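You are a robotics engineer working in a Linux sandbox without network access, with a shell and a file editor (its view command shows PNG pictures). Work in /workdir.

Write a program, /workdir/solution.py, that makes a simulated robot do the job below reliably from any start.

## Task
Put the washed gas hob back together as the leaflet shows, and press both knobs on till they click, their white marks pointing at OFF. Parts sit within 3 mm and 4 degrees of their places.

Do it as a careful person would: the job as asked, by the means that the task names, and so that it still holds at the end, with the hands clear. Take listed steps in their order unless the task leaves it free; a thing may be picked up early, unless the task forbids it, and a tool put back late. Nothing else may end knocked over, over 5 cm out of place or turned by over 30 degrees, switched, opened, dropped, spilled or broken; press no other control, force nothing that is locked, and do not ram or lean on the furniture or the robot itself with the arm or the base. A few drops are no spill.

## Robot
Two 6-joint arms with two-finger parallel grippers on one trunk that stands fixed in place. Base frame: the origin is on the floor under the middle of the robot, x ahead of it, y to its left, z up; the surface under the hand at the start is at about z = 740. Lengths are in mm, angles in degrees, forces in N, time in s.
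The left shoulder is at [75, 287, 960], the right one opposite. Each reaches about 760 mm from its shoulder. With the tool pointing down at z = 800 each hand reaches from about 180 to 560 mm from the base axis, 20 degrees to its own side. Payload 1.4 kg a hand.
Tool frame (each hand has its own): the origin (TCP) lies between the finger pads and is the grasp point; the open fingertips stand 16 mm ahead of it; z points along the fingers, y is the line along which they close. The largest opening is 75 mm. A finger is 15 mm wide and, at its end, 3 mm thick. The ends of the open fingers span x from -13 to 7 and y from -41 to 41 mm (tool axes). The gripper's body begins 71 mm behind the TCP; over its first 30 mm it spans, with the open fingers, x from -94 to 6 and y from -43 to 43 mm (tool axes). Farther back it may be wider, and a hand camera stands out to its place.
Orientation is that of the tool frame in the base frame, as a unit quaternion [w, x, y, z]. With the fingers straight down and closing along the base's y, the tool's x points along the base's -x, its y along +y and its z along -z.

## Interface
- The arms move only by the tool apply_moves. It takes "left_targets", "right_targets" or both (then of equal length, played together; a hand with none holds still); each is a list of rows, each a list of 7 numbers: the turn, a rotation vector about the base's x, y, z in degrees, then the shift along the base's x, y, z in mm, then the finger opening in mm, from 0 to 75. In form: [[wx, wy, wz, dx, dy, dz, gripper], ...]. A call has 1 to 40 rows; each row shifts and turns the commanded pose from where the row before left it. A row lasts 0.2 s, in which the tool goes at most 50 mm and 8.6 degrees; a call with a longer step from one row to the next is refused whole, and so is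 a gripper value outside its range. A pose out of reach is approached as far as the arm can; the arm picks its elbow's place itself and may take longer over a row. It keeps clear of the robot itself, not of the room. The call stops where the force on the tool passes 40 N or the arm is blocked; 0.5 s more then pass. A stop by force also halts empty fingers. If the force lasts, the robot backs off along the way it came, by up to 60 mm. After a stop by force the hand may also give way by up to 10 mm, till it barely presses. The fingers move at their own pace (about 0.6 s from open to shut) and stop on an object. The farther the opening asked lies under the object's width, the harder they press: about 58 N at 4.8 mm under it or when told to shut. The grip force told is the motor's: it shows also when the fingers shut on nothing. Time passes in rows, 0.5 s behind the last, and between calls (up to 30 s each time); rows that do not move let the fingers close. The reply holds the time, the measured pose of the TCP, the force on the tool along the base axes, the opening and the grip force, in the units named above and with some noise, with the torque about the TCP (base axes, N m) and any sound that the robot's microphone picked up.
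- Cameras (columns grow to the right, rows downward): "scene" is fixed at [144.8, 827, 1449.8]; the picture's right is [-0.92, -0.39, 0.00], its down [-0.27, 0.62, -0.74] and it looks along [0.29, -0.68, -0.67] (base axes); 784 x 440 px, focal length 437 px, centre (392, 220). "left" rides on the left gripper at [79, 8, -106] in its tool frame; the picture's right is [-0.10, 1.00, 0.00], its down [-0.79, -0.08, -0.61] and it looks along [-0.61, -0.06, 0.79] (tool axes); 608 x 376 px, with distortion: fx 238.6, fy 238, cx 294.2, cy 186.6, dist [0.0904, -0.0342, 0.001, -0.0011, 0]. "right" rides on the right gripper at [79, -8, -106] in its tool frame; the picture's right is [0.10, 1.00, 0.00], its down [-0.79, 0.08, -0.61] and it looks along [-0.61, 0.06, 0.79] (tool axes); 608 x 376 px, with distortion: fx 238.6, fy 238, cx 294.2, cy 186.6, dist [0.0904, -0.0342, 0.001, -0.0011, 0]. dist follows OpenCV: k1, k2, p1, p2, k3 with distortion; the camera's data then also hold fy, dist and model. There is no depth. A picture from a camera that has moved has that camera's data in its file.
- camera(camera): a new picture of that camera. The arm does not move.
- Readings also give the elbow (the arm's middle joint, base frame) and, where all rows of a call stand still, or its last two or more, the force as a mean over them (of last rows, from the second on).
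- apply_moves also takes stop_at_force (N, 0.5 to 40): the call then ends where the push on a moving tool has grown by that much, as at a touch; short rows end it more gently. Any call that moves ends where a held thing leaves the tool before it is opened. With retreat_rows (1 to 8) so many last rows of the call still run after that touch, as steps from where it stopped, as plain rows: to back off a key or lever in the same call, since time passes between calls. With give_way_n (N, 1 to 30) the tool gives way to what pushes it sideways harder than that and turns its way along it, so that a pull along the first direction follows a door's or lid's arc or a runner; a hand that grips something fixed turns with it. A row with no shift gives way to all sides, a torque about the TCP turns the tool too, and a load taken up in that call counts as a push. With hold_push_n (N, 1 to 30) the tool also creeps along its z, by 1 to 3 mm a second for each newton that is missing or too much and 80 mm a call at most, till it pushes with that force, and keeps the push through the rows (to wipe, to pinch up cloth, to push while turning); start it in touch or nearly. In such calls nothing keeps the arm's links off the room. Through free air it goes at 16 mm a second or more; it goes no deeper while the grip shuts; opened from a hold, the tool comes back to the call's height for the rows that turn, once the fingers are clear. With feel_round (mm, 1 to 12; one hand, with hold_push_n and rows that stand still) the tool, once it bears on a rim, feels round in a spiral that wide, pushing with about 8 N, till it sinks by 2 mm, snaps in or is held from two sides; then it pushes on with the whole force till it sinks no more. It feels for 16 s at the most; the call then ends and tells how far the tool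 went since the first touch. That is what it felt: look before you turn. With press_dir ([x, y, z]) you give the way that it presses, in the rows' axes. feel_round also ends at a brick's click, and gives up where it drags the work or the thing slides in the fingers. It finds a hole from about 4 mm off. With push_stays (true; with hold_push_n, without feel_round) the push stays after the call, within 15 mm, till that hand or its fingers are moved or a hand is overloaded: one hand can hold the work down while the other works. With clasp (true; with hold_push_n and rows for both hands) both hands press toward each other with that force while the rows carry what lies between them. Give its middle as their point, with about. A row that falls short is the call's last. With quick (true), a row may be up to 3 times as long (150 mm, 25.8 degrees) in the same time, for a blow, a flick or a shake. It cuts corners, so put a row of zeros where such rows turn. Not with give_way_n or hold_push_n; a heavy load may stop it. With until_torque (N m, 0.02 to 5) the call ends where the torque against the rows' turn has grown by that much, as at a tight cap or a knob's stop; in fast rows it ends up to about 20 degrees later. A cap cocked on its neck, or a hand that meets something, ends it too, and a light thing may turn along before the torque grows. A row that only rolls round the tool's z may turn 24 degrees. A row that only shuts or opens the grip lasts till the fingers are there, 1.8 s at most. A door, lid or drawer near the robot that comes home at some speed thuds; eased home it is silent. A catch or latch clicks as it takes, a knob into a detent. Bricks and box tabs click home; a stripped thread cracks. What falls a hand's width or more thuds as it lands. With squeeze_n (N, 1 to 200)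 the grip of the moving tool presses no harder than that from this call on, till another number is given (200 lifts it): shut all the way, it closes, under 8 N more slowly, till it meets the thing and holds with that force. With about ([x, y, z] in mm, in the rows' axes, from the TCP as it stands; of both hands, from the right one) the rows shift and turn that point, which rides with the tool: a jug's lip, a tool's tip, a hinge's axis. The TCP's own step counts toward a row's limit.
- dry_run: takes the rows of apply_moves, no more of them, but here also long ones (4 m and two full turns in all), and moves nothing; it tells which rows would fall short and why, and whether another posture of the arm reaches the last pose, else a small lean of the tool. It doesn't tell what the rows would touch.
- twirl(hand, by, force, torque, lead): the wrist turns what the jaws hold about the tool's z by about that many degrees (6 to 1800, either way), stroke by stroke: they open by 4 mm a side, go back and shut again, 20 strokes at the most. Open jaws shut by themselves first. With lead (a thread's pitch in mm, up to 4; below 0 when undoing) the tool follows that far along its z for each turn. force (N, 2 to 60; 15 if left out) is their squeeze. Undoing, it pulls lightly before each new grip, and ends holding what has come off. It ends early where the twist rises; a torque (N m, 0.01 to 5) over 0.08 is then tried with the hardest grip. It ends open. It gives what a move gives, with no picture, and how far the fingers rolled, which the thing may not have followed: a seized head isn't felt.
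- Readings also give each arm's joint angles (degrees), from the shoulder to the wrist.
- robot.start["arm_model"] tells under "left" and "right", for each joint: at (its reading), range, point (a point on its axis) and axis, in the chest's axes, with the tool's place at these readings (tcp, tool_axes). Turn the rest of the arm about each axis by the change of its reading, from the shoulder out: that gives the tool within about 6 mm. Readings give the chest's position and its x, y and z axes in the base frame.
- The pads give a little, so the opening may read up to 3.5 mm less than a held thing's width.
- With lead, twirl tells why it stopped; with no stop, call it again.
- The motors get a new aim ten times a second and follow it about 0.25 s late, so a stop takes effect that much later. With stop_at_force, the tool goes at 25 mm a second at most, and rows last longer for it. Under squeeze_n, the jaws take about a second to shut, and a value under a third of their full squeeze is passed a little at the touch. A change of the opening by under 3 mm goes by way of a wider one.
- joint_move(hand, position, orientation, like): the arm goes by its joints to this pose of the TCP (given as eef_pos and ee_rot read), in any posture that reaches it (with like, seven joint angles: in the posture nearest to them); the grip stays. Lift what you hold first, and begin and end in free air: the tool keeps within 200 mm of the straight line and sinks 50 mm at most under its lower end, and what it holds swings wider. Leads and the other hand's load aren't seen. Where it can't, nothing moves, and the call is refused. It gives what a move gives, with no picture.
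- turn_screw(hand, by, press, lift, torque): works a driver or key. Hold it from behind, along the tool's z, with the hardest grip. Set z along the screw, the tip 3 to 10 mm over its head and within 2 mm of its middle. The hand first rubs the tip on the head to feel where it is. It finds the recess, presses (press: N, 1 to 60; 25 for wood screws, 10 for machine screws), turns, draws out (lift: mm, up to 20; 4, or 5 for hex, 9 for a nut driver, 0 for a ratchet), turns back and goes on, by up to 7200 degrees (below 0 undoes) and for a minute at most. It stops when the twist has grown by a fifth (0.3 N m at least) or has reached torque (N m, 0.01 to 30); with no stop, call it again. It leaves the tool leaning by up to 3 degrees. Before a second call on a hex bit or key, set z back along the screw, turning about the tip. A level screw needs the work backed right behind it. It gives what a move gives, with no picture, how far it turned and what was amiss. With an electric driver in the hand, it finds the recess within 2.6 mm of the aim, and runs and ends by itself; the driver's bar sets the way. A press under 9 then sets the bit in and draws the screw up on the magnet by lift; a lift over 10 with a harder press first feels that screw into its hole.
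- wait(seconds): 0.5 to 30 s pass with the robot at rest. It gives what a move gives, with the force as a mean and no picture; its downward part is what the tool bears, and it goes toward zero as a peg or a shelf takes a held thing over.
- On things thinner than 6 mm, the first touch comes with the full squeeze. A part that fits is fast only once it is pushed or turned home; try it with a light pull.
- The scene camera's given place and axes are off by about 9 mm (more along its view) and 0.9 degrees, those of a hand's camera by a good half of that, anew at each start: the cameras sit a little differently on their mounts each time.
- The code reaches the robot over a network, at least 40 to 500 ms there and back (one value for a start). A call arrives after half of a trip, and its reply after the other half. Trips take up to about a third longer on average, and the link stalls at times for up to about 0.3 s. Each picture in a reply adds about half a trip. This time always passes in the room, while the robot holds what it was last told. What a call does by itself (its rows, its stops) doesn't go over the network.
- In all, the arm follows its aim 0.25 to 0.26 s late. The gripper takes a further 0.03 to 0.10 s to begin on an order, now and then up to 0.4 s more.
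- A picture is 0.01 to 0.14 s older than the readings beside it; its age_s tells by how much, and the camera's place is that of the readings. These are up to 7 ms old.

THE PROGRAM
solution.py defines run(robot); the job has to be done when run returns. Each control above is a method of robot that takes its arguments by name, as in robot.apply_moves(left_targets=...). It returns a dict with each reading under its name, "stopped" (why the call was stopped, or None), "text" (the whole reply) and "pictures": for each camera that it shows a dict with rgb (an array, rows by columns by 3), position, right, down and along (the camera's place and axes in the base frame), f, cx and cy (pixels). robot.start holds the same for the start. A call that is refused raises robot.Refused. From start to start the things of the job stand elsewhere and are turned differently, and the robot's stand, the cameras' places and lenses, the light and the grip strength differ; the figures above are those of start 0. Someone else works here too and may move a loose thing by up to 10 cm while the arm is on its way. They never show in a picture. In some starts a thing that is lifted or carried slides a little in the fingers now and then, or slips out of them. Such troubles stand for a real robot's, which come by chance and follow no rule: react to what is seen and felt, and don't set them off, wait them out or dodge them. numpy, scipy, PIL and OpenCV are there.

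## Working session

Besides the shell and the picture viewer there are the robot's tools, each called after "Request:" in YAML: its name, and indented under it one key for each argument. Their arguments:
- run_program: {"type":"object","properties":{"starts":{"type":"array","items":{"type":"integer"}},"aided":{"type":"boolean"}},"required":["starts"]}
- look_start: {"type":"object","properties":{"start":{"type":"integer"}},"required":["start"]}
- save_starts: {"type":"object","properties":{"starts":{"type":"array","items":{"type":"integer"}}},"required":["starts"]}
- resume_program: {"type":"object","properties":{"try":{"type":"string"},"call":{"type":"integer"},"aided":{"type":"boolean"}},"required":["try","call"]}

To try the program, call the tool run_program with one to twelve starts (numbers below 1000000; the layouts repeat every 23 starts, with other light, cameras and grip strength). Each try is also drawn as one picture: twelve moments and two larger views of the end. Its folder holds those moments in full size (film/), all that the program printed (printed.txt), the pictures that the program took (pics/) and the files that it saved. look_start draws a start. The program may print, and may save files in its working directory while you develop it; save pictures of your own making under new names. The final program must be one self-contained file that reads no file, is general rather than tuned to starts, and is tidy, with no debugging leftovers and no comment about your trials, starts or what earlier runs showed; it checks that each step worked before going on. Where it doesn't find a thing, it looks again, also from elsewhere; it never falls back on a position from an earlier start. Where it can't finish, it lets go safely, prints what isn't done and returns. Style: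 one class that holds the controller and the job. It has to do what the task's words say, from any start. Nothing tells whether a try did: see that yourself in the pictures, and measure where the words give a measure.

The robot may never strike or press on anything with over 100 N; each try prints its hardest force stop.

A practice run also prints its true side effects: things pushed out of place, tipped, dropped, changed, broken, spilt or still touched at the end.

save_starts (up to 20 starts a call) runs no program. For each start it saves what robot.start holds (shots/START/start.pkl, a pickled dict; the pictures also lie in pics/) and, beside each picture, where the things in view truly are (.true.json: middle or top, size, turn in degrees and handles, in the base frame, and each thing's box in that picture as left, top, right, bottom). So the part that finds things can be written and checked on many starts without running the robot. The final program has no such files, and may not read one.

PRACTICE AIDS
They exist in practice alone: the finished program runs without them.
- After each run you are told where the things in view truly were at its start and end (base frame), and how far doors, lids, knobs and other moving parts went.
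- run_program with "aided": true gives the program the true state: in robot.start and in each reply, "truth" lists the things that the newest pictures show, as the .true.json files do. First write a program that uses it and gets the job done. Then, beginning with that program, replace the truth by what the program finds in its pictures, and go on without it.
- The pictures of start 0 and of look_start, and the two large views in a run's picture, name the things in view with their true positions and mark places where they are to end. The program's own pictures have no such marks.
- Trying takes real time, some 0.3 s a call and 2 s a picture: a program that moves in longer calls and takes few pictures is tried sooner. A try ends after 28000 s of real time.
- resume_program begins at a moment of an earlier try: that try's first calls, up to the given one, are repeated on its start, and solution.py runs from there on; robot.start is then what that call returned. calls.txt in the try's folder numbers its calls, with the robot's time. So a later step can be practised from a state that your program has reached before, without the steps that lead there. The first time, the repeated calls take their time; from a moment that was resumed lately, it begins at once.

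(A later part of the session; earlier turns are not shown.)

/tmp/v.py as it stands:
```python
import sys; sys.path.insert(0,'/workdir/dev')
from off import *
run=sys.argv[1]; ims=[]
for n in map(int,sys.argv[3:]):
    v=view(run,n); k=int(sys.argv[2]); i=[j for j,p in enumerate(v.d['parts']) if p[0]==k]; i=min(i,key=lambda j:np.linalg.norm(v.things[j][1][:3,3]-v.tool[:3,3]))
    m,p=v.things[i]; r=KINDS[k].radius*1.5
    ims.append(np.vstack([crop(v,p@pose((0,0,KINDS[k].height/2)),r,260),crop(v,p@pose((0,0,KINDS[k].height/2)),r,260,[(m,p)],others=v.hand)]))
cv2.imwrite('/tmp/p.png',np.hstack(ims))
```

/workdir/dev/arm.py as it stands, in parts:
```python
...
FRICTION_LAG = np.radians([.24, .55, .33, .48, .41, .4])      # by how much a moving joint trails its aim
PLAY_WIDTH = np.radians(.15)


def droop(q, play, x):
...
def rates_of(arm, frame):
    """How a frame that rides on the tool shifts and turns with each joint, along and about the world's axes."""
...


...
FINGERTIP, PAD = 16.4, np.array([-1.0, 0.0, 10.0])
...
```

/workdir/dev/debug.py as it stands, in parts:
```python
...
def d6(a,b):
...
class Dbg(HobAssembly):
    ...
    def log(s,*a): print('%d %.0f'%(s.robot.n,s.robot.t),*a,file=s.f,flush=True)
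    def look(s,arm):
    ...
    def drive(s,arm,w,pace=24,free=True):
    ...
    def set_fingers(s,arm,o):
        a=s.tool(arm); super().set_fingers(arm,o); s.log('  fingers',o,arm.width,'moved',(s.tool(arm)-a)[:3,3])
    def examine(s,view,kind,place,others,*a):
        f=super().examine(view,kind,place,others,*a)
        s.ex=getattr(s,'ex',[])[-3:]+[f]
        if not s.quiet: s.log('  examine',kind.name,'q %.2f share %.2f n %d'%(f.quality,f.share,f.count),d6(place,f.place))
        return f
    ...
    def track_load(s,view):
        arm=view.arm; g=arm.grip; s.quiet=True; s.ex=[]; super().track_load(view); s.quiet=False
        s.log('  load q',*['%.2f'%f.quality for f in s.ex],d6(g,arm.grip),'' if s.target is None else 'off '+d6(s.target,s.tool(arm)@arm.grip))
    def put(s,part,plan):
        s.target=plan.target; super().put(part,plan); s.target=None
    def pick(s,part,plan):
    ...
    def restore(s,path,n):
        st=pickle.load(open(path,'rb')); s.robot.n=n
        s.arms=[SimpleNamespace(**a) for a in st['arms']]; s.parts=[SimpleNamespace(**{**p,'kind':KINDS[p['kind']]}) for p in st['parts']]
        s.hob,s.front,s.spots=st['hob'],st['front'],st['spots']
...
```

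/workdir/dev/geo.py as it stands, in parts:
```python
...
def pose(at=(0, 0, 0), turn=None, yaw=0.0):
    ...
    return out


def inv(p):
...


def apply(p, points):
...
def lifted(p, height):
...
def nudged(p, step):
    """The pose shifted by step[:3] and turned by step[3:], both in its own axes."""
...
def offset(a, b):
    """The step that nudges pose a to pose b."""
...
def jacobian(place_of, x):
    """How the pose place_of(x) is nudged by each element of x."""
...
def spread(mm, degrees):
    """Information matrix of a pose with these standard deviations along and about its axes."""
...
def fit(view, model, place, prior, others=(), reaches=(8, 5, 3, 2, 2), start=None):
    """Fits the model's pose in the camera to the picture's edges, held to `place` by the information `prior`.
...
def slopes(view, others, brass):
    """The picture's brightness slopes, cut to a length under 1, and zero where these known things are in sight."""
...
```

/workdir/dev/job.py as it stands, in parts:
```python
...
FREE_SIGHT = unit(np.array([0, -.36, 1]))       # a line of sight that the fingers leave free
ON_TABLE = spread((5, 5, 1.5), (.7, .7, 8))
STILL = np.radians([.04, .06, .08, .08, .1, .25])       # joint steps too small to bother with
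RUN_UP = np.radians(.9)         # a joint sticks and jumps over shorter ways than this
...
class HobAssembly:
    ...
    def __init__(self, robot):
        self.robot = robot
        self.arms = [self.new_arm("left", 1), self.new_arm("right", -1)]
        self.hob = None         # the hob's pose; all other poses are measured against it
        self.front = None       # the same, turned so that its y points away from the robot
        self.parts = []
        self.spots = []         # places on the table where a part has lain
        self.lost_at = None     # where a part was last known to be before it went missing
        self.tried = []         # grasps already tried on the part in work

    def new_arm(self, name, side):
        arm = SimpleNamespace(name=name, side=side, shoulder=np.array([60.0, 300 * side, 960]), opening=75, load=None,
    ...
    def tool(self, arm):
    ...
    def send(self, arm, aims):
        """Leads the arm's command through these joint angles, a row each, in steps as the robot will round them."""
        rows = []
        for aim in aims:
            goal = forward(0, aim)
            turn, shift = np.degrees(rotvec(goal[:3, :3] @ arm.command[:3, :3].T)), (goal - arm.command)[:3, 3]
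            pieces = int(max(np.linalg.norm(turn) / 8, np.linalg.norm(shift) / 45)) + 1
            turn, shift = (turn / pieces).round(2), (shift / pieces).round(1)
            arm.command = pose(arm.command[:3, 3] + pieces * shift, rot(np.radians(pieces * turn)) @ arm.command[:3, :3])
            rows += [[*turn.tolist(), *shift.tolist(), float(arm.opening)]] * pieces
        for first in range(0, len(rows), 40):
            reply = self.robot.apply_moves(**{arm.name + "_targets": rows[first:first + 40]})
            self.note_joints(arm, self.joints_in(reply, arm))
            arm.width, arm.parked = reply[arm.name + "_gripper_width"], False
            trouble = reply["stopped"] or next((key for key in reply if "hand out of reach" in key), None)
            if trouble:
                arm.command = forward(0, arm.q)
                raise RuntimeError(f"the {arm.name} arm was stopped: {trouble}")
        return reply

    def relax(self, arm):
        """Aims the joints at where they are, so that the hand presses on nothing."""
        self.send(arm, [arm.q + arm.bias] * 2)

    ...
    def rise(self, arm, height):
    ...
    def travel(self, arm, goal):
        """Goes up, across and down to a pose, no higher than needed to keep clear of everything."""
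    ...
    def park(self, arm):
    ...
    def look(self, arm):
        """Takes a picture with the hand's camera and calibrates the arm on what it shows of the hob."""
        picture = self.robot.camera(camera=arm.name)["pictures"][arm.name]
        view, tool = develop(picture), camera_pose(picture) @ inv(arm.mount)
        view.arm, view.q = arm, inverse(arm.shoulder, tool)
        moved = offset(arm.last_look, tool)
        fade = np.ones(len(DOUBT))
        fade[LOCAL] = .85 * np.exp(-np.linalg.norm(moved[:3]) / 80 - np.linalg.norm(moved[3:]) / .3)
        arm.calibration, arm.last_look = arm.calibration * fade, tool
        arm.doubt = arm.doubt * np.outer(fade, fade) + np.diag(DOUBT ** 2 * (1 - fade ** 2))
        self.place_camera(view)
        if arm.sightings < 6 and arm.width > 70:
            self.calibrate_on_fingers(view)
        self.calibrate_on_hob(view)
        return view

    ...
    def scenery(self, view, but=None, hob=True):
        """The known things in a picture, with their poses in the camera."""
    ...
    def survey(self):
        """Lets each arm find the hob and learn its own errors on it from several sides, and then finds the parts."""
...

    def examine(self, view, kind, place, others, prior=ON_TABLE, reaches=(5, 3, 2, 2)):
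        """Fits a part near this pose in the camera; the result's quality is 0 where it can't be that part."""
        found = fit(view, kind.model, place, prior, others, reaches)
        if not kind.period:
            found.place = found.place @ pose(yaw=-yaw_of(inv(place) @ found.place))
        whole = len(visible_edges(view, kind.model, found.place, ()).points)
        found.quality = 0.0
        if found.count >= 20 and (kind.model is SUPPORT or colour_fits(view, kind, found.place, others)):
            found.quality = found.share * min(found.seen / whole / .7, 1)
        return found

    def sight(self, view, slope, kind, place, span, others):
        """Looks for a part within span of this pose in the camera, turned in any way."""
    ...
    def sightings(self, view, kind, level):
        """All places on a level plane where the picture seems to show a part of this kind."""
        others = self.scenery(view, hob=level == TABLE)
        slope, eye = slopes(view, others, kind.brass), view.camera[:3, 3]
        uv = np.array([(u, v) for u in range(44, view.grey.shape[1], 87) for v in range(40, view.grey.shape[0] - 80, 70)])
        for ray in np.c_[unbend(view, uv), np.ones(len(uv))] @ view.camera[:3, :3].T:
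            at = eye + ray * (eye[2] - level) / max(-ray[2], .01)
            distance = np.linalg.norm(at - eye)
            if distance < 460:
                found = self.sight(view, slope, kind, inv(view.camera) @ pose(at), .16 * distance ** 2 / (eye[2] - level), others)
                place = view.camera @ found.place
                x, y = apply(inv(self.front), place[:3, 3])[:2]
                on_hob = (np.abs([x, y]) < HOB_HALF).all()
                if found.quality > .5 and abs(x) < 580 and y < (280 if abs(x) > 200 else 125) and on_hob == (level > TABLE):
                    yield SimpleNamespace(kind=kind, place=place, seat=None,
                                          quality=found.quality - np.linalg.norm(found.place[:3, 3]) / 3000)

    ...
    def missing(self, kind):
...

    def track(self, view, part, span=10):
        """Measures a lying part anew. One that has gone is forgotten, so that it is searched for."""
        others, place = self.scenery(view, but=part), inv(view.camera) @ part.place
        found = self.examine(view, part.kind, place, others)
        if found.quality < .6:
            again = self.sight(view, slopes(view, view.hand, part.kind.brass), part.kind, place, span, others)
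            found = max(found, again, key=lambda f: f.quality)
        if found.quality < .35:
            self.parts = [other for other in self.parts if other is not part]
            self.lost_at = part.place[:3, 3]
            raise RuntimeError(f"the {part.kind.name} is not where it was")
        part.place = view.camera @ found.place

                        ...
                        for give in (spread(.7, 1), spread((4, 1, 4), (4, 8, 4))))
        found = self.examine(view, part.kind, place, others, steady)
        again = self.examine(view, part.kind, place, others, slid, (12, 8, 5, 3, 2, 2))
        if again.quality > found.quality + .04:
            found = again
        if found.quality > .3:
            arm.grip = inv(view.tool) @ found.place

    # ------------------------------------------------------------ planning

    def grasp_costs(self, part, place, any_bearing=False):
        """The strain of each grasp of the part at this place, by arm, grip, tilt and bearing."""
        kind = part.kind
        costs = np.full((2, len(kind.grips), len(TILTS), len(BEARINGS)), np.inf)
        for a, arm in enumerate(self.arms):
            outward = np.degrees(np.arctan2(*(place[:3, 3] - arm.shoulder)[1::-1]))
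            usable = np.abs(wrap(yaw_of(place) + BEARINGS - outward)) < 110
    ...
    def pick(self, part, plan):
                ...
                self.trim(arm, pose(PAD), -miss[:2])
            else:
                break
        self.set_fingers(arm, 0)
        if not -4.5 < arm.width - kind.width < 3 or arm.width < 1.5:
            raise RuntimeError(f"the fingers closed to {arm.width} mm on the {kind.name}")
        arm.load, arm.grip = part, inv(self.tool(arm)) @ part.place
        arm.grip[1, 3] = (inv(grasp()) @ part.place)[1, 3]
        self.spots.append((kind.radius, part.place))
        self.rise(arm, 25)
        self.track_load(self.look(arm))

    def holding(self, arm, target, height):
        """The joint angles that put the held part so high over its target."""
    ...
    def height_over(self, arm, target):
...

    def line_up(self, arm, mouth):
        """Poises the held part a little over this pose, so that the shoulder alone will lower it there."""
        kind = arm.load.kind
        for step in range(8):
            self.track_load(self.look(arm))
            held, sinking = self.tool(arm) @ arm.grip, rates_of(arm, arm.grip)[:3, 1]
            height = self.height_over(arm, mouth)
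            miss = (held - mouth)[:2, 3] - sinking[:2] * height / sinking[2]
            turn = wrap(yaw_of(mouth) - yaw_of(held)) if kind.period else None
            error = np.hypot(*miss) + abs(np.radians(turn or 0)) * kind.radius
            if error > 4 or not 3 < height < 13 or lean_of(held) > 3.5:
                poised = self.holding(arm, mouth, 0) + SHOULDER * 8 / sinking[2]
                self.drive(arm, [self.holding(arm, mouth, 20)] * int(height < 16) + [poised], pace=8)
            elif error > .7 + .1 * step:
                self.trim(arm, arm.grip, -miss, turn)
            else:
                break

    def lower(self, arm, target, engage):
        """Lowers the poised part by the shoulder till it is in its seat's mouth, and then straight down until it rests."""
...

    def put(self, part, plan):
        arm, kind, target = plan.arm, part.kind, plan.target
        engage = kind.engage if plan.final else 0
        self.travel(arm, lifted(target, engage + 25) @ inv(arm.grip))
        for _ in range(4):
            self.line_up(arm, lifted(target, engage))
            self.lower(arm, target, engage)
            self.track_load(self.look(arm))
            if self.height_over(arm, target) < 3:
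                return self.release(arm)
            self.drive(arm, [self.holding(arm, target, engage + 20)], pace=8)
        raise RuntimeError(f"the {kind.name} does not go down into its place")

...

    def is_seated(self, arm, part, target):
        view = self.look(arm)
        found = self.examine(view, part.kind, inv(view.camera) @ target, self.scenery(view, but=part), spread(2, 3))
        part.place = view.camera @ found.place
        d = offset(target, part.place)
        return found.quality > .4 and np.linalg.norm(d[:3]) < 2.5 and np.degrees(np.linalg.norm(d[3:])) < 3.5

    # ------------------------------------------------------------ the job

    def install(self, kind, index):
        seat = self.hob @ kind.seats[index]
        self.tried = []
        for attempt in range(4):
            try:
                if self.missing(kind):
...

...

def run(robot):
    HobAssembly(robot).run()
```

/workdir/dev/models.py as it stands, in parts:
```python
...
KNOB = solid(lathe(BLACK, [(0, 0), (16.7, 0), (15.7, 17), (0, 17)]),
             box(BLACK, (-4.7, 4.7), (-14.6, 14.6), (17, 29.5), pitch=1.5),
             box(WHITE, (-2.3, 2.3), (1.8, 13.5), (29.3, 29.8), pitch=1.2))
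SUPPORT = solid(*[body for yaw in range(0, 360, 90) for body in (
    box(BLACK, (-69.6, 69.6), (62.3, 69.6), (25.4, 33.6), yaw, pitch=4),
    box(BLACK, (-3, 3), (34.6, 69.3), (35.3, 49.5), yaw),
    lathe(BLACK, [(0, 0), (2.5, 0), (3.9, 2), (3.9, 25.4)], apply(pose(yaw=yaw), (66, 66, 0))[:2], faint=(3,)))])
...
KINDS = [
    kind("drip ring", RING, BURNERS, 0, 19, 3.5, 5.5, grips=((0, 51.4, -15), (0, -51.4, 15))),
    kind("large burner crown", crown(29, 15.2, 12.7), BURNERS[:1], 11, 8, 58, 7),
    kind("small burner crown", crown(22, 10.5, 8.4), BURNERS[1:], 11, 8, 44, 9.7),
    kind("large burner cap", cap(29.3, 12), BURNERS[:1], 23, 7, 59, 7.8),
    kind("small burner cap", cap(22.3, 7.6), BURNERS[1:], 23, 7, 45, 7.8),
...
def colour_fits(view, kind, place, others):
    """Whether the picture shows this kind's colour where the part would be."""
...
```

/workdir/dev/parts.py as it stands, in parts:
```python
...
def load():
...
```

```bash
cd /workdir; W=170 dev/lg 019 520 560; grep -h " F " runs/019_start3/log.txt | cut -c1-160; python3 /tmp/v.py 019_start3 7 1 3 7 9 10 16; cp /tmp/p.png /tmp/p1.png; python3 /tmp/v.py 019_start3 7 11 13 14 27 29 33
```

```text
520 look 27 right hob 0.86 175 innov [-0.4 -0.1 -0.4 | 0 0 0.1]
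520 load q 0.78 0.77 [0 0 0 | 0 0 0.1] off [-0.6 0.4 1.2 | -0.1 0.2 0.1]
522 look 28 right hob 0.87 171 innov [-0.4 0 -0.4 | 0 0 0.0]
522 load q 0.78 0.74 [0 0 0 | 0 0 0.0] off [-0.5 0.4 0.8 | -0.1 0.3 0.1]
523 REPLY ['heard: snap']
524 look 29 right hob 0.68 141 innov [-0.2 0.2 -0.3 | 0 0 0.0]
524 load q 0.78 0.85 [1.3 -3.0 2.0 | 0.4 -1.3 -0.3] off [0.9 -2.8 1.6 | 0.2 -1.1 -0.1]
526 look 30 right hob 0.44 75 innov [0.2 0 0.2 | 0 0 -0.0]
526 load q 0.78 0.87 [0.3 -1.0 0.9 | -1.5 -0.3 0.1] off [1.3 -4.0 1.4 | -1.3 -1.4 0.3]
528 look 31 right hob 0.41 66 innov [0.2 0 0.2 | 0 0 -0.0]
528 load q 0.87 0.87 [0 0.1 0 | 0 -0.2 0.0] off [1.2 -3.9 1.0 | -0.6 -1.1 0.4]
530 look 32 right hob 0.21 50 innov [0.2 0 0.1 | 0 0 -0.0]
530 load q 0.88 0.88 [0 0.1 0 | 0 -0.1 -0.1] off [2.8 -5.7 -1.2 | -0.7 -1.4 0.4]
532 fingers 47 47.6 moved [-0.2 -0.1 -0.1]
533 drive [-0.4 0.2 49.3] err [-1.9 -3.4 -2.6] bias [0. -0.2 -0.1 -0.3 0. 0.]
534 look 33 right hob 0.90 235 innov [0.6 0.2 1.0 | 0 0.1 -0.0]
534 examine hob knob q 0.81 share 0.81 n 112 [-0.2 0.4 -0.2 | -0.3 -0.3 -1.1]
534 SEATED hob knob True [-0.2 0.4 -0.2 | -0.3 -0.3 -1.1]
475 935   press [ -3.9   2.2 -26.5] err [ 1.3 -0.8  2.8] bias [ 0.  -0.2  0.2 -0.2  0.1 -0. ] F [-0.6 -0.7  2.8]
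477 937 F 4 [1.58, -1.11, 4.73] ['stopped', 'text', 't', "left joints allow a turn about the tool's z of", 'truth', 'pictures']
479 940 F 7 [2.71, -1.85, 5.85] ['stopped', 'text', 't', "left joints allow a turn about the tool's z of", 'heard', 'truth', 'pictures']
481 942 F 10 [-4.71, 2.66, 7.55] ['stopped', 'text', 't', "left joints allow a turn about the tool's z of", 'truth', 'pictures']
483 945 F 13 [-7.21, 5.71, 10.09] ['stopped', 'text', 't', "left joints allow a turn about the tool's z of", 'truth', 'pictures']
485 947 F 16 [-7.28, 6.98, 12.97] ['stopped', 'text', 't', "left joints allow a turn about the tool's z of", 'truth', 'pictures']
487 949 F 20 [-2.79, 1.25, 18.22] ['stopped', 'text', 't', "left joints allow a turn about the tool's z of", 'heard', 'truth', 'pictures']
489 952 F 25 [-1.41, 0.49, 23.77] ['stopped', 'text', 't', "left joints allow a turn about the tool's z of", 'truth', 'pictures']
514 1001   press [ -3.6  -2.3 -25.5] err [1.6 0.9 3. ] bias [ 0.1 -0.2  0.1 -0.1 -0.1 -0. ] F [-0.2  0.4  1.3]
515 1003   press [-0.1  0.4 -7.3] err [ 0.4 -0.3  6.8] bias [ 0.1 -0.2  0.1 -0.1 -0.1 -0. ] F [1.3 1.  5.5]
517 1006 F 4 [-0.05, -0.35, 4.07] ['stopped', 'text', 't', "right joints allow a turn about the tool's z of", 'truth', 'pictures']
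519 1008 F 7 [-0.44, -1.09, 5.72] ['stopped', 'text', 't', "right joints allow a turn about the tool's z of", 'truth', 'pictures']
521 1010 F 10 [0.84, 0.39, 8.52] ['stopped', 'text', 't', "right joints allow a turn about the tool's z of", 'truth', 'pictures']
523 1013 F 13 [1.23, 0.56, 10.99] ['stopped', 'text', 't', "right joints allow a turn about the tool's z of", 'heard', 'truth', 'pictures']
525 1016 F 16 [0.11, 0.79, 14.66] ['stopped', 'text', 't', "right joints allow a turn about the tool's z of", 'truth', 'pictures']
527 1018 F 20 [1.69, 2.34, 19.43] ['stopped', 'text', 't', "right joints allow a turn about the tool's z of", 'truth', 'pictures']
529 1020 F 25 [0.44, 1.31, 23.42] ['stopped', 'text', 't', "right joints allow a turn about the tool's z of", 'truth', 'pictures']
```

View /tmp/p1.png

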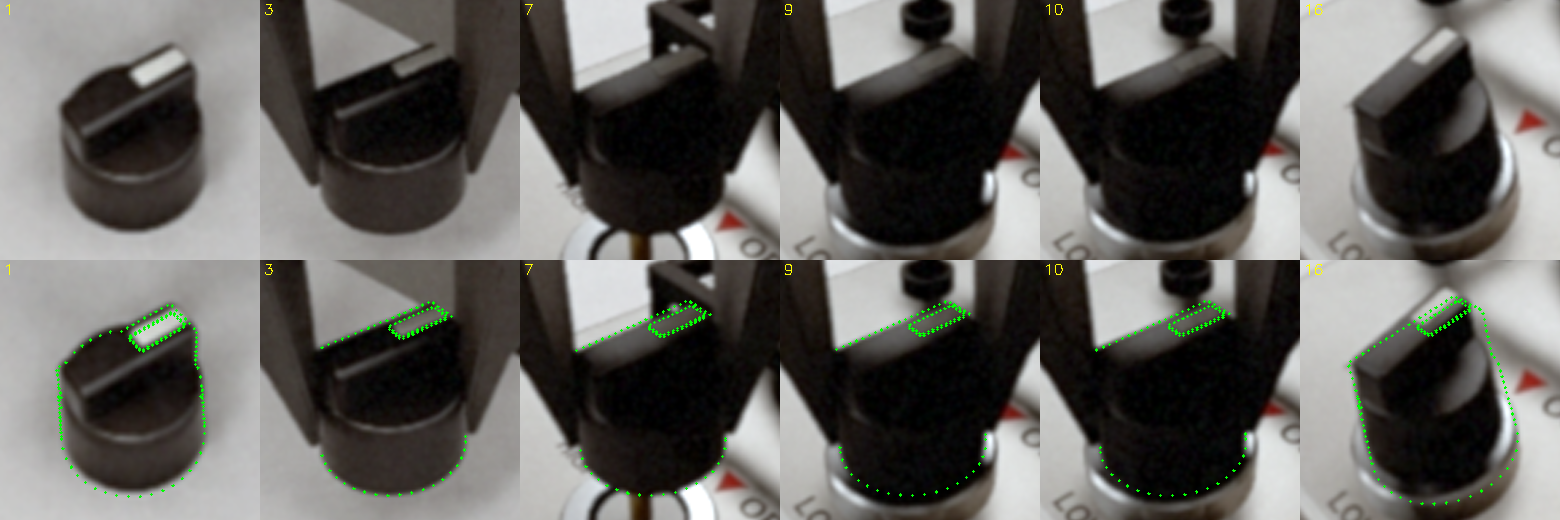

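View /tmp/p.png

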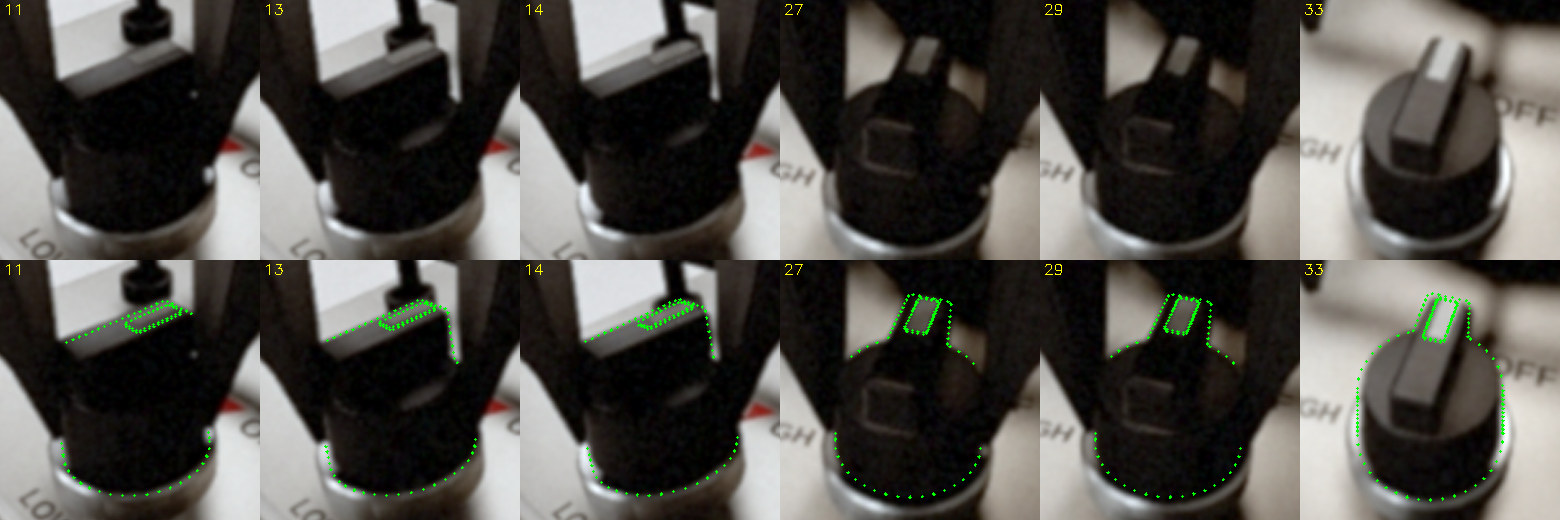

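```bash
cd /workdir; python3 - <<'E'
import re
s=open('dev/job.py').read()
def sub(a,b,n=1):
    global s
    assert s.count(a)>=1,a
    s=s.replace(a,b) if n==0 else s.replace(a,b,n)
def between(a,b,new):
    global s
    i=s.index(a); j=s.index(b,i); s=s[:i]+new+s[j:]
sub('''ON_TABLE = spread((5, 5, 1.5), (.7, .7, 8))
''','''LYING_FLAT, LYING_ANYHOW = spread((5, 5, 1.5), (.7, .7, 8)), spread((5, 5, 3), (6, 6, 8))
''')
sub('prior=ON_TABLE','prior=LYING_FLAT')
sub('''        self.tried = []         # grasps already tried on the part in work
''','''        self.tried = []         # grasps already tried on the part in work
        self.clicked = False    # whether the last thing heard of a knob was that it took hold
''')
sub('''            reply = self.robot.apply_moves(**{arm.name + "_targets": rows[first:first + 40]})
''','''            reply = self.listen(self.robot.apply_moves(**{arm.name + "_targets": rows[first:first + 40]}))
''')
sub('''    def relax(self, arm):''','''    def listen(self, reply):
        sounds = str(reply.get("heard"))
        if "snap" in sounds or "pop" in sounds:
            self.clicked = sounds.rfind("snap") > sounds.rfind("pop")
        return reply

    def relax(self, arm):''')
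sub('''picture = self.robot.camera(camera=arm.name)["pictures"][arm.name]''','''picture = self.listen(self.robot.camera(camera=arm.name))["pictures"][arm.name]''')
sub('''        if found.count >= 20 and (kind.model is SUPPORT or colour_fits(view, kind, found.place, others)):''',
'''        if found.count >= 20 and (known or kind.model is SUPPORT or colour_fits(view, kind, found.place, others)):''')
sub('''prior=LYING_FLAT, reaches=(5, 3, 2, 2)):''','''prior=LYING_FLAT, reaches=(5, 3, 2, 2), start=None, known=False):''')
sub('''found = fit(view, kind.model, place, prior, others, reaches)
        if not kind.period''','''found = fit(view, kind.model, place, prior, others, reaches, start)
        if not kind.period''')
between('    def track(self','    # ------------------------------------------------------------ planning','''    def forget(self, part):
        """Drops a part that has gone from the list, so that it is searched for."""
        self.parts = [other for other in self.parts if other is not part]
        self.lost_at = part.place[:3, 3]

    def track(self, view, part, span=10):
        """Measures a lying part anew."""
        others, place = self.scenery(view, but=part), inv(view.camera) @ part.place
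        found = self.examine(view, part.kind, place, others, LYING_FLAT if part.flat else LYING_ANYHOW, known=not part.flat)
        if found.quality < .6:
            again = self.sight(view, slopes(view, view.hand, part.kind.brass), part.kind, place, span, others)
            found = max(found, again, key=lambda f: f.quality)
        if found.quality < .35:
            self.forget(part)
            raise RuntimeError(f"the {part.kind.name} is not where it was")
        part.place = view.camera @ found.place

    def track_load(self, view):
        """Measures how the held part sits in the fingers; it may have slid between the pads or turned about them."""
        arm, kind = view.arm, view.arm.load.kind
        others, place = self.scenery(view, but=arm.load), view.tool @ arm.first_grip

        def moved(x):
            return nudged(pose(PAD), x) @ inv(pose(PAD)) @ arm.first_grip

        rates = jacobian(moved, np.zeros(6))
        steady, loose = (np.linalg.inv(rates @ np.linalg.inv(give) @ rates.T)
                         for give in (spread(.6, 1.2), spread((3, .7, 4), (3, 8, 3))))
        found = self.examine(view, kind, place, others, steady, start=view.tool @ arm.grip, known=True)
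        if found.quality < .85 * arm.best_quality:
            starts = [view.tool @ moved(np.array([x, 0, z, 0, np.radians(turn), 0]))
                      for x, z, turn in ((0, 0, 0), (0, 5, 0), (4, 3, 0), (-4, 3, 0), (0, 0, 10), (0, 0, -10))]
            slid = max((self.examine(view, kind, place, others, loose, (9, 6, 4, 3, 2, 2), start, known=True)
                        for start in starts), key=lambda f: f.quality)
            if slid.quality > max(found.quality + .12, .5):
                found, arm.first_grip = slid, inv(view.tool) @ slid.place
        if found.quality > .4:
            arm.grip, arm.best_quality = inv(view.tool) @ found.place, max(found.quality, .95 * arm.best_quality)

''')
sub('''yield SimpleNamespace(kind=kind, place=place, seat=None,''','''yield SimpleNamespace(kind=kind, place=place, seat=None, flat=True,''')
sub('''        self.spots.append((kind.radius, part.place))
''','''        arm.first_grip, arm.best_quality = arm.grip, .9
        if part.flat:
            self.spots.append((kind.radius, part.place))
''')
between('    def put(self','    # ------------------------------------------------------------ the job','''    def press_home(self, arm):
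        """Presses the held knob straight down, harder and harder, until it clicks."""
        rest, yielding = arm.q + arm.bias, rates_of(arm, arm.grip)[2] / STIFFNESS
        for force in range(7, 26, 3):
            if not self.clicked:
                self.send(arm, [rest - yielding * (force - less) for less in (2, 1, 0, 0, 0)])
        return self.clicked

    def put(self, arm, target, seat):
        """Puts the held part into a seat, or else down on a flat spot."""
        kind = arm.load.kind
        engage, self.clicked = kind.engage * seat, False
        self.travel(arm, lifted(target, engage + 25) @ inv(arm.grip))
        for _ in range(4 if seat else 1):
            self.line_up(arm, lifted(target, engage), .7 if seat else 4)
            self.lower(arm, target, engage)
            self.track_load(self.look(arm))
            down = self.height_over(arm, target) < 3
            if not seat or (down or self.clicked) and (kind.model is not KNOB or self.press_home(arm)):
                arm.load.flat = not seat
                return self.release(arm)
            self.drive(arm, [self.holding(arm, target, engage + 20)], pace=8)
        raise RuntimeError(f"the {kind.name} does not go down into its place")

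    def release(self, arm):
        part, arm.bias = arm.load, np.zeros(6)
        self.relax(arm)
        part.place, arm.load = self.tool(arm) @ arm.grip, None
        self.set_fingers(arm, min(part.kind.width + 14, 75))
        self.rise(arm, part.kind.height - part.kind.tip + 25)

    def is_seated(self, arm, part, seat):
        """Looks whether the part that was just let go of sits in its seat, or how else it lies."""
        view, kind = self.look(arm), part.kind
        others, place = self.scenery(view, but=part), inv(view.camera) @ seat
        snug = self.examine(view, kind, place, others, spread(.7, 1), (3, 2, 2), known=True)
        starts = [inv(view.camera) @ part.place] + [place @ pose(yaw=turn) for turn in (-10, 10) * (kind.period == 360)]
        loose = max((self.examine(view, kind, place, others, LYING_ANYHOW, (8, 5, 3, 2, 2), start, known=True)
                     for start in starts), key=lambda f: f.quality)
        found = loose if loose.quality > snug.quality + .12 else snug
        part.place, miss = view.camera @ found.place, offset(place, found.place)
        return found.quality > .3 and np.linalg.norm(miss[:3]) < 2.6 and np.degrees(np.linalg.norm(miss[3:])) < 3.5

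    def recover(self, arm):
        """After a mishap: lays down what the hand still holds, and takes the open hand up."""
        part = arm.load
        if part is not None and arm.width > max(part.kind.width - 5, 1.5):
            self.rise(arm, 30)
            spots = [place for radius, place in self.spots if radius >= part.kind.radius]
            self.put(arm, part.place if part.flat else spots[-1], seat=False)
        elif not arm.parked:
            if part is not None:
                part.place, arm.load = self.tool(arm) @ arm.grip, None
                self.forget(part)
            self.set_fingers(arm, max(arm.opening, min(arm.width + 14, 75)))
            self.rise(arm, 40)

''')
sub('def line_up(self, arm, mouth):','def line_up(self, arm, mouth, tolerance):')
sub('''            if error > 4 or not 3''','''            if error > tolerance + 3.3 or not 3''')
sub('elif error > .7 + .1 * step','elif error > tolerance + .1 * step')
between('    def install(self','def run(robot)','''    def advance(self, kind, index):
        """Carries a part one leg toward its seat, and tells whether it is then seated."""
        seat = self.hob @ kind.seats[index]
        if self.missing(kind):
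            self.search(kind, self.lost_at)
        part = max((part for part in self.parts if part.kind is kind and part.seat is None),
                   key=lambda part: (not part.flat, apply(inv(self.hob), part.place[:3, 3])[0] * kind.seats[index][0, 3]))
        plan = self.plan(part, seat)
        self.pick(part, plan)
        self.put(plan.arm, plan.target, plan.final)
        if not plan.final:
            self.tried = []
            self.track(self.look(plan.arm), part)
        elif self.is_seated(plan.arm, part, plan.target):
            part.seat = index
        return part.seat is not None

    def install(self, kind, index):
        self.tried, troubled = [], False
        for _ in range(10):
            try:
                for arm in self.arms * troubled:
                    self.recover(arm)
                troubled = False
                if self.advance(kind, index):
                    return True
            except (RuntimeError, self.robot.Refused) as trouble:
                print(f"Trying again: {trouble}")
                troubled = True
        return False

    def run(self):
        steps = [(kind, index) for kind in KINDS for index in range(len(kind.seats))]
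        try:
            self.survey()
            while steps and self.install(*steps[0]):
                steps.pop(0)
            for arm in self.arms:
                self.recover(arm)
                self.park(arm)
        except (RuntimeError, self.robot.Refused) as trouble:
            print(f"Giving up: {trouble}")
        print("Not in place: " + ", ".join(kind.name for kind, _ in steps) if steps else "The hob is put together.")


''')
open('dev/job.py','w').write(s)
s=open('dev/arm.py').read()
sub('PLAY_WIDTH = np.radians(.15)\n','PLAY_WIDTH = np.radians(.15)\nSTIFFNESS = np.array([80, 80, 80, 10, 10, 10]) * 1000.0      # N mm for each radian that a joint is off its aim\n')
open('dev/arm.py','w').write(s)
s=open('dev/debug.py').read()
sub('''def examine(s,view,kind,place,others,*a):
        f=super().examine(view,kind,place,others,*a)
        s.ex=getattr(s,'ex',[])[-3:]+[f]''','''def examine(s,view,kind,place,others,*a,**k):
        f=super().examine(view,kind,place,others,*a,**k)
        s.ex=getattr(s,'ex',[])[-8:]+[f]''')
sub('''arm=view.arm; g=arm.grip; s.quiet=True''','''arm=view.arm; g=arm.grip; g0=arm.first_grip; s.quiet=True''')
sub('''s.log('  load q',*['%.2f'%f.quality for f in s.ex],d6(g,arm.grip)''','''s.log('  load q','%.2f'%s.ex[0].quality,'%.2f'%max([0]+[f.quality for f in s.ex[1:]]),'SLID' if g0 is not arm.first_grip else '',d6(g0,arm.grip)''')
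sub('''    def put(s,part,plan):
        s.target=plan.target; super().put(part,plan); s.target=None''','''    def put(s,arm,target,seat):
        s.target=target; s.log('PUT',arm.load.kind.name,seat); super().put(arm,target,seat); s.target=None
    def press_home(s,arm):
        r=super().press_home(arm); s.log('PRESSED',r,s.robot.last.get(arm.name+'_mean force')); return r
    def recover(s,arm):
        s.log('RECOVER',arm.name,arm.load and arm.load.kind.name,arm.width); super().recover(arm)
    def search(s,kind,near=None):
        s.log('SEARCH',kind.name,near); super().search(kind,near)
    def advance(s,kind,index):
        try: return super().advance(kind,index)
        except RuntimeError as e: s.log('TROUBLE',e); raise''')
sub('''s.parts=[SimpleNamespace(**{**p,''','''s.parts=[SimpleNamespace(**{'flat':p['seat'] is None,**p,''')
open('dev/debug.py','w').write(s)
E
cat > solution.py <<'E'
import sys; sys.path.insert(0,'/workdir/dev'); import debug
def run(robot): debug.run(robot,stop=None)
E
python3 -c "
import sys; sys.path.insert(0,'/workdir/dev'); import debug"
```

```text
(no output)
```

Request:
run_program:
  starts: [3,17,8]
  aided: true

```text
start 3: the program ran to its end; ended at 825 s after 398 calls; force stops 0; side effects: none; picture: runs/020_start3/film.png
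truly, at the start (base frame, mm): gas hob middle [492.0, 12.0, 776.0], turned -95.0 degrees; drip ring middle [441.0, 365.0, 748.0], turned -48.0 degrees; large burner crown middle [267.0, -249.0, 749.0], turned -94.0 degrees; large burner cap middle [275.0, 190.0, 748.0], turned -79.0 degrees; pan support middle [632.0, 351.0, 765.0], turned 159.0 degrees; knob bezel middle [291.0, 15.0, 744.0], turned -83.0 degrees; drip ring middle [301.0, -388.0, 748.0], turned 165.0 degrees; small burner crown middle [303.0, 304.0, 749.0], turned 151.0 degrees; small burner cap middle [264.0, -162.0, 748.0], turned -105.0 degrees; pan support middle [502.0, -358.0, 765.0], turned -121.0 degrees; knob bezel middle [303.0, -51.0, 744.0], turned -105.0 degrees; hob knob middle [280.0, 89.0, 755.0], turned 78.0 degrees; hob knob middle [342.0, -278.0, 755.0], turned -45.0 degrees; potato middle [480.0, 790.0, 937.0], turned 90.0 degrees
truly, at the end (base frame, mm): gas hob middle [492.0, 12.0, 776.0], turned -95.0 degrees; drip ring middle [535.0, 102.0, 798.0], turned -82.0 degrees; large burner crown middle [533.0, 102.0, 811.0], turned -39.0 degrees; large burner cap middle [533.0, 102.0, 822.0], turned -74.0 degrees; pan support middle [534.0, 102.0, 815.0], turned 175.0 degrees; knob bezel middle [412.0, 112.0, 794.0], turned -38.0 degrees; drip ring middle [518.0, -83.0, 798.0], turned -139.0 degrees; small burner crown middle [517.0, -84.0, 811.0], turned 106.0 degrees; small burner cap middle [517.0, -84.0, 822.0], turned -150.0 degrees; pan support middle [517.0, -83.0, 815.0], turned -95.0 degrees; knob bezel middle [397.0, -72.0, 794.0], turned -140.0 degrees; hob knob middle [412.0, 113.0, 814.0], turned -97.0 degrees; hob knob middle [396.0, -73.0, 814.0], turned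 -94.0 degrees
The hob is put together.

start 17: the program ran to its end; ended at 764 s after 360 calls; force stops 0; side effects: none; picture: runs/020_start17/film.png
truly, at the start (base frame, mm): gas hob middle [418.0, 102.0, 776.0], turned -84.0 degrees; drip ring middle [282.0, 421.0, 748.0], turned -98.0 degrees; large burner crown middle [227.0, -213.0, 749.0], turned -91.0 degrees; large burner cap middle [203.0, 219.0, 748.0], turned 8.0 degrees; pan support middle [479.0, 424.0, 765.0], turned 54.0 degrees; knob bezel middle [232.0, 148.0, 744.0], turned -90.0 degrees; drip ring middle [221.0, -347.0, 748.0], turned 159.0 degrees; small burner crown middle [212.0, 315.0, 749.0], turned 89.0 degrees; small burner cap middle [312.0, -217.0, 748.0], turned -81.0 degrees; pan support middle [545.0, -281.0, 765.0], turned 100.0 degrees; knob bezel middle [222.0, 90.0, 744.0], turned -1.0 degrees; hob knob middle [219.0, 18.0, 755.0], turned -73.0 degrees; hob knob middle [381.0, -262.0, 755.0], turned -137.0 degrees; leaflet middle [683.0, 48.0, 873.0], turned -92.0 degrees
truly, at the end (base frame, mm): gas hob middle [418.0, 102.0, 776.0], turned -84.0 degrees; drip ring middle [442.0, 197.0, 798.0], turned -162.0 degrees; large burner crown middle [441.0, 197.0, 811.0], turned -144.0 degrees; large burner cap middle [441.0, 197.0, 822.0], turned 14.0 degrees; pan support middle [442.0, 197.0, 815.0], turned 6.0 degrees; knob bezel middle [321.0, 184.0, 794.0], turned -104.0 degrees; drip ring middle [462.0, 13.0, 798.0], turned -91.0 degrees; small burner crown middle [461.0, 12.0, 811.0], turned 125.0 degrees; small burner cap middle [462.0, 13.0, 822.0], turned -65.0 degrees; pan support middle [462.0, 13.0, 815.0], turned 96.0 degrees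; knob bezel middle [340.0, -1.0, 794.0], turned 75.0 degrees; hob knob middle [321.0, 185.0, 814.0], turned -84.0 degrees; hob knob middle [340.0, 0.0, 814.0], turned -86.0 degrees
The hob is put together.

start 8: the program ran to its end; ended at 1202 s after 690 calls; force stops 9, the hardest at 44 N; side effects: gh support large is still touched; picture: runs/020_start8/film.png
truly, at the start (base frame, mm): gas hob middle [621.0, -15.0, 776.0], turned -90.0 degrees; drip ring middle [484.0, 338.0, 748.0], turned -165.0 degrees; large burner crown middle [430.0, -268.0, 749.0], turned -96.0 degrees; large burner cap middle [402.0, 188.0, 748.0], turned 7.0 degrees; pan support middle [659.0, 299.0, 765.0], turned -108.0 degrees; knob bezel middle [442.0, 89.0, 744.0], turned 140.0 degrees; drip ring middle [492.0, -433.0, 748.0], turned -106.0 degrees; small burner crown middle [502.0, 224.0, 749.0], turned 45.0 degrees; small burner cap middle [443.0, -186.0, 748.0], turned -61.0 degrees; pan support middle [676.0, -327.0, 765.0], turned 101.0 degrees; knob bezel middle [417.0, -103.0, 744.0], turned 168.0 degrees; hob knob middle [433.0, 11.0, 755.0], turned 160.0 degrees; hob knob middle [527.0, -305.0, 755.0], turned 165.0 degrees
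truly, at the end (base frame, mm): gas hob middle [623.0, -16.0, 776.0], turned -91.0 degrees; drip ring middle [657.0, 75.0, 798.0], turned 149.0 degrees; large burner crown middle [659.0, 76.0, 811.0], turned -61.0 degrees; large burner cap middle [659.0, 77.0, 822.0], turned -39.0 degrees; pan support middle [653.0, 287.0, 786.0], turned -106.0 degrees; knob bezel middle [442.0, 89.0, 744.0], turned 140.0 degrees; drip ring middle [657.0, -109.0, 798.0], turned -42.0 degrees; small burner crown middle [656.0, -109.0, 811.0], turned 12.0 degrees; small burner cap middle [656.0, -109.0, 822.0], turned -93.0 degrees; pan support middle [676.0, -327.0, 765.0], turned 101.0 degrees; knob bezel middle [417.0, -103.0, 744.0], turned 168.0 degrees; hob knob middle [433.0, 11.0, 755.0], turned 160.0 degrees; hob knob middle [527.0, -305.0, 755.0], turned 165.0 degrees
g again: the small burner crown does not go down into its place
Trying again: the small burner crown does not go down into its place
Trying again: the left arm was stopped: stopped in row 13 (left hand): the held thing left the tool; the commanded pose is now the measured one
Trying again: the small burner cap does not go down into its place
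Trying again: the left arm was stopped: stopped in row 15 (left hand): the arm was blocked; the commanded pose is now the measured one
Trying again: the left arm was stopped: stopped in row 27 (left hand): the arm was blocked; the commanded pose is now the measured one
Trying again: the left arm was stopped: stopped in row 5 (left hand): the force on the tool passed its limit at 41 N (the readings are from after the stop); the commanded pose is now the measured one
Trying again: the left arm was stopped: stopped in row 11 (left hand): the force on the tool passed its limit at 40 N (the readings are from after the stop); the commanded pose is now the measured one
Trying again: the left arm was stopped: stopped in row 5 (left hand): the force on the tool passed its limit at 40 N (the readings are from after the stop); the commanded pose is now the measured one
Trying again: the left arm was stopped: stopped in row 14 (left hand): the force on the tool passed its limit at 40 N (the readings are from after the stop); the commanded pose is now the measured one
Trying again: the left arm was stopped: stopped in row 16 (left hand): the force on the tool passed its limit at 40 N (the readings are from after the stop); the commanded pose is now the measured one
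Trying again: the left arm was stopped: stopped in row 12 (left hand): the force on the tool passed its limit at 40 N (the readings are from after the stop); the commanded pose is now the measured one
Trying again: the left arm was stopped: stopped in row 13 (left hand): the force on the tool passed its limit at 44 N (the readings are from after the stop); the commanded pose is now the measured one
Trying again: the left arm was stopped: stopped in row 13 (left hand): the force on the tool passed its limit at 41 N (the readings are from after the stop); the commanded pose is now the measured one
Giving up: the left arm was stopped: stopped in row 7 (left hand): the force on the tool passed its limit at 40 N (the readings are from after the stop); the commanded pose is now the measured one
Not in place: pan support, pan support, knob bezel, knob bezel, hob knob, hob knob
```

```bash
cd /workdir
tail -n 3 runs/020_start*/log.txt | cut -c1-250; grep -E "PLAN|TROUBLE|SEATED|SEARCH|RECOVER|SLID|heard" runs/020_start8/log.txt | cut -c1-170 | head -90
```

```text
==> runs/020_start17/log.txt <==
360 764 END real 1192s
360 764 left [0.0, 0.31, 0.47, 4.42, -0.16, -0.0, 0.0, 0.29, 0.36, 0.43, -0.64, 0.0, -0.12, 0.05, 0.02, 0.02, -0.03, -0.01] [ 2.8  0.6 -4.2] [-0.  -1.1 -0.1] [ 2.9  0.8 -5.1] -4.140829737259712
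360 764 right [0.01, -0.08, -0.15, -0.54, -0.04, 2.88, 0.0, 0.35, -0.03, 0.15, -0.27, 0.0, -0.15, 0.02, 0.01, -0.01, -0.0, 0.03] [-22.1  -0.4  -2.5] [-0.1 -0.8  0.3] [-0.3  5.4 10. ] -2.95773037770648

==> runs/020_start3/log.txt <==
398 825 END real 1209s
398 825 left [-0.06, 0.17, 0.27, 2.24, -0.08, 0.75, 0.0, 0.4, 0.24, -0.1, -0.42, 0.0, -0.13, 0.03, 0.01, 0.01, -0.04, -0.0] [ 1.  -2.3 -4. ] [-0.1 -1.2  0.3] [-5.7 -4.5  0.6] -4.292509478268163
398 825 right [-0.02, 0.4, 0.01, 2.83, -1.1, -0.51, 0.0, 0.33, 0.25, 0.15, -0.38, 0.0, -0.14, 0.04, 0.01, -0.0, -0.02, -0.02] [ 3.2 -1.5 -2. ] [ 0.3 -0.9  0.5] [-1.3 -0.3  5.8] -3.6867951421048004

==> runs/020_start8/log.txt <==
690 1202 END real 1904s
690 1202 left [0.08, -0.22, 0.35, -0.22, -0.22, -0.71, 0.0, 0.35, 0.21, 0.41, -0.38, 0.0, -0.15, 0.02, 0.0, -0.0, -0.01, -0.01] [ 2.1  1.6 -0.8] [-0.  -0.8 -0.5] [-1.1  1.7  6.4] -1.683945325693655
690 1202 right [-0.22, 1.0, -0.6, 2.96, -0.93, 0.93, 0.0, 0.28, 0.09, -0.08, -0.48, 0.0, -0.15, 0.05, 0.03, 0.01, -0.06, -0.01] [ 3.1  4.3 -1.9] [-0.1 -1.2 -0.1] [-1.4 -2.9  3.9] -2.640450791686977
31 73 PLAN drip ring left grip (0, -51.4, 15) tilt 27 az -20 -> -61 cost 0.7 final [654.4  74.4 791. ] 0.3s
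53 142 SEATED drip ring True [-1.2 -0.3 -0.5 | -0.0 -0.1 -0.0]
53 142 PLAN drip ring right grip (0, 51.4, -15) tilt 20 az 0 -> 59 cost 0.4 final [ 652.2 -111.6  791. ] 0.3s
62 164   load q 0.27 0.62 SLID [3.3 -0.2 1.7 | -2.4 0.7 0.0] 
97 214 SEATED drip ring True [0.5 -0.9 -0.3 | 0.0 0.1 -0.0]
97 214 PLAN large burner crown left grip (0, 0, 0) tilt 45 az -60 -> -21 cost 4.1 final [654.4  74.4 802. ] 0.2s
123 267 SEATED large burner crown True [0.1 -0.3 0.7 | 0.1 -0.2 0.0]
123 267 PLAN small burner crown left grip (0, 0, 0) tilt 27 az -60 -> -40 cost 8.2 RELAY [531.3 -17.1 791. ] 0.7s
141 298 PLAN small burner crown right grip (0, 0, 0) tilt 34 az 30 -> 19 cost 2.1 final [ 652.2 -111.6  802. ] 0.2s
164 343 SEATED small burner crown False [-1.2 -0.4 -0.9 | 1.2 -1.7 0.0]
164 343 PLAN small burner crown right grip (0, 0, 0) tilt 40 az -11 -> 19 cost 4.0 final [ 652.2 -111.6  802. ] 0.1s
226 430 TROUBLE the small burner crown does not go down into its place
226 430 RECOVER left None 57.8
226 430 RECOVER right small burner crown 42.9
238 448 PLAN small burner crown right grip (0, 0, 0) tilt 34 az 70 -> 19 cost 2.5 final [ 652.2 -111.6  802. ] 0.2s
262 486   load q 0.50 0.66 SLID [-0.3 -0.3 -0.4 | 0.7 -0.6 0.0] off [0.3 -0.1 0.5 | 0.6 -0.8 -0.1]
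266 491 SEATED small burner crown False [2.4 1.9 0.2 | 0.4 0.0 0.0]
266 491 PLAN small burner crown right grip (0, 0, 0) tilt 50 az 19 -> 19 cost 5.7 final [ 652.2 -111.6  802. ] 0.2s
328 574 TROUBLE the small burner crown does not go down into its place
328 574 RECOVER left None 57.8
328 574 RECOVER right small burner crown 42.6
340 593 PLAN small burner crown right grip (0, 0, 0) tilt 40 az 100 -> 19 cost 4.6 final [ 652.2 -111.6  802. ] 0.2s
360 626 SEATED small burner crown True [0.2 0.2 0.6 | 0.1 0.1 -0.0]
360 626 PLAN large burner cap left grip (0, 0, 0) tilt 40 az -30 -> -31 cost 3.2 final [654.4  74.4 814. ] 0.2s
374 656 TROUBLE the left arm was stopped: stopped in row 13 (left hand): the held thing left the tool; the commanded pose is now the measured one
374 656 RECOVER left large burner cap 0.0
376 659 RECOVER right None 57.8
376 659 SEARCH large burner cap [444.3 171.5 803.5]
378 663 PLAN large burner cap left grip (0, 0, 0) tilt 40 az 10 -> -31 cost 3.3 final [654.4  74.4 814. ] 0.2s
390 684   load q 0.56 0.88 SLID [-0.9 0.1 -0.4 | 0.2 1.4 0.0] off [-3.2 0.6 10.6 | 0.7 1.3 0.3]
396 693   load q 0.66 0.84 SLID [-0.6 -0.0 0.2 | -0.3 0.6 -0.0] off [-2.6 5.7 12.9 | 0.2 -0.3 0.4]
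409 712 SEATED large burner cap True [-0.0 0.7 -0.2 | 0.0 -0.1 0.0]
409 712 PLAN small burner cap right grip (0, 0, 0) tilt 40 az 20 -> 19 cost 1.9 final [ 652.2 -111.6  814. ] 0.2s
424 744   load q 0.48 0.86 SLID [-1.3 -0.3 -0.5 | -0.6 1.6 0.0] off [0.0 -1.5 12.3 | -0.5 1.4 -0.3]
432 754 SEATED small burner cap False [0.0 0.0 0.0 | -0.0 0.1 -0.0]
432 754 PLAN small burner cap right grip (0, 0, 0) tilt 40 az -11 -> 19 cost 3.1 final [ 652.2 -111.6  814. ] 0.1s
446 773   load q 0.00 0.66 SLID [0.7 -0.3 -2.0 | -1.1 -3.9 0.0] 
462 797   load q 0.00 0.53 SLID [-0.4 0.2 0.5 | 0.6 -0.7 -0.0] off [1.4 -1.3 17.8 | 0.2 -1.6 -0.3]
470 807   load q 0.00 0.50 SLID [-0.2 0.1 -0.1 | 0.1 0.4 0.0] off [0.5 0.3 17.2 | -0.1 -0.3 0.0]
472 810   load q 0.00 0.60 SLID [-0.3 0.2 0.3 | 0.4 -0.8 -0.0] off [-1.2 0.6 10.2 | 0.5 -0.4 0.0]
474 812   load q 0.00 0.54 SLID [-0.4 0.0 0.3 | -0.3 -0.1 0.0] off [0.1 -0.1 9.2 | 0.1 -0.8 -0.1]
482 823   load q 0.00 0.54 SLID [-0.4 0.1 0.2 | -0.1 0.3 -0.0] off [0.9 0.1 5.6 | 0.1 -0.7 -0.2]
492 836   load q 0.00 0.55 SLID [-0.6 -0.0 0.3 | -0.4 0.8 -0.0] off [-1.0 -0.3 5.4 | -0.6 0.1 -0.2]
507 860   load q 0.00 0.62 SLID [-0.6 0.1 0.3 | 0.6 1.6 0.0] off [7.0 2.3 6.1 | 0.5 0.1 0.2]
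508 863 TROUBLE the small burner cap does not go down into its place
508 863 RECOVER left None 72.6
508 863 RECOVER right small burner cap 43.3
511 871   load q 0.00 0.55 SLID [-0.1 0.1 2.9 | 1.5 5.3 0.0] off [-8.1 -4.3 26.7 | 1.8 5.8 -0.2]
520 884 PLAN small burner cap right grip (0, 0, 0) tilt 40 az 50 -> 19 cost 2.8 final [ 652.2 -111.6  814. ] 0.2s
534 908   load q 0.00 0.83 SLID [-1.0 -1.1 -0.7 | -1.8 2.1 -0.0] off [-0.1 -1.2 10.8 | -1.7 1.3 -0.1]
546 923 SEATED small burner cap True [-0.1 0.7 0.4 | -0.8 0.6 0.0]
546 923 PLAN pan support left grip (-47, 0, 0) tilt 34 az -19 -> -1 cost 1.7 final [654.4  74.4 791. ] 0.0s
562 962 TROUBLE the left arm was stopped: stopped in row 15 (left hand): the arm was blocked; the commanded pose is now the measured one
562 962 RECOVER left pan support 6.8
580 992 RECOVER right None 58.9
580 992 PLAN pan support left grip (-47, 0, 0) tilt 55 az -19 -> -1 cost 4.5 final [654.4  74.4 791. ] 0.0s
592 1012   load q 0.35 0.60 SLID [-2.8 3.1 -3.8 | 1.2 3.5 2.7] off [-33.9 129.9 15.0 | 15.7 9.3 17.4]
593 1020 TROUBLE the left arm was stopped: stopped in row 27 (left hand): the arm was blocked; the commanded pose is now the measured one
593 1020 RECOVER left pan support 6.8
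596 1029   load q 0.14 0.88 SLID [-13.1 -2.6 -10.9 | -0.8 14.7 -2.7] off [-7.3 0.1 18.5 | -0.9 14.7 -2.4]
609 1044 RECOVER left pan support 6.8
615 1056 RECOVER left pan support 6.8
634 1082 RECOVER left pan support 6.8
653 1117 RECOVER left pan support 6.8
672 1162 RECOVER left pan support 6.8
676 1171 RECOVER left pan support 6.8
680 1181 RECOVER left pan support 6.8
684 1191 RECOVER left pan support 6.8
```

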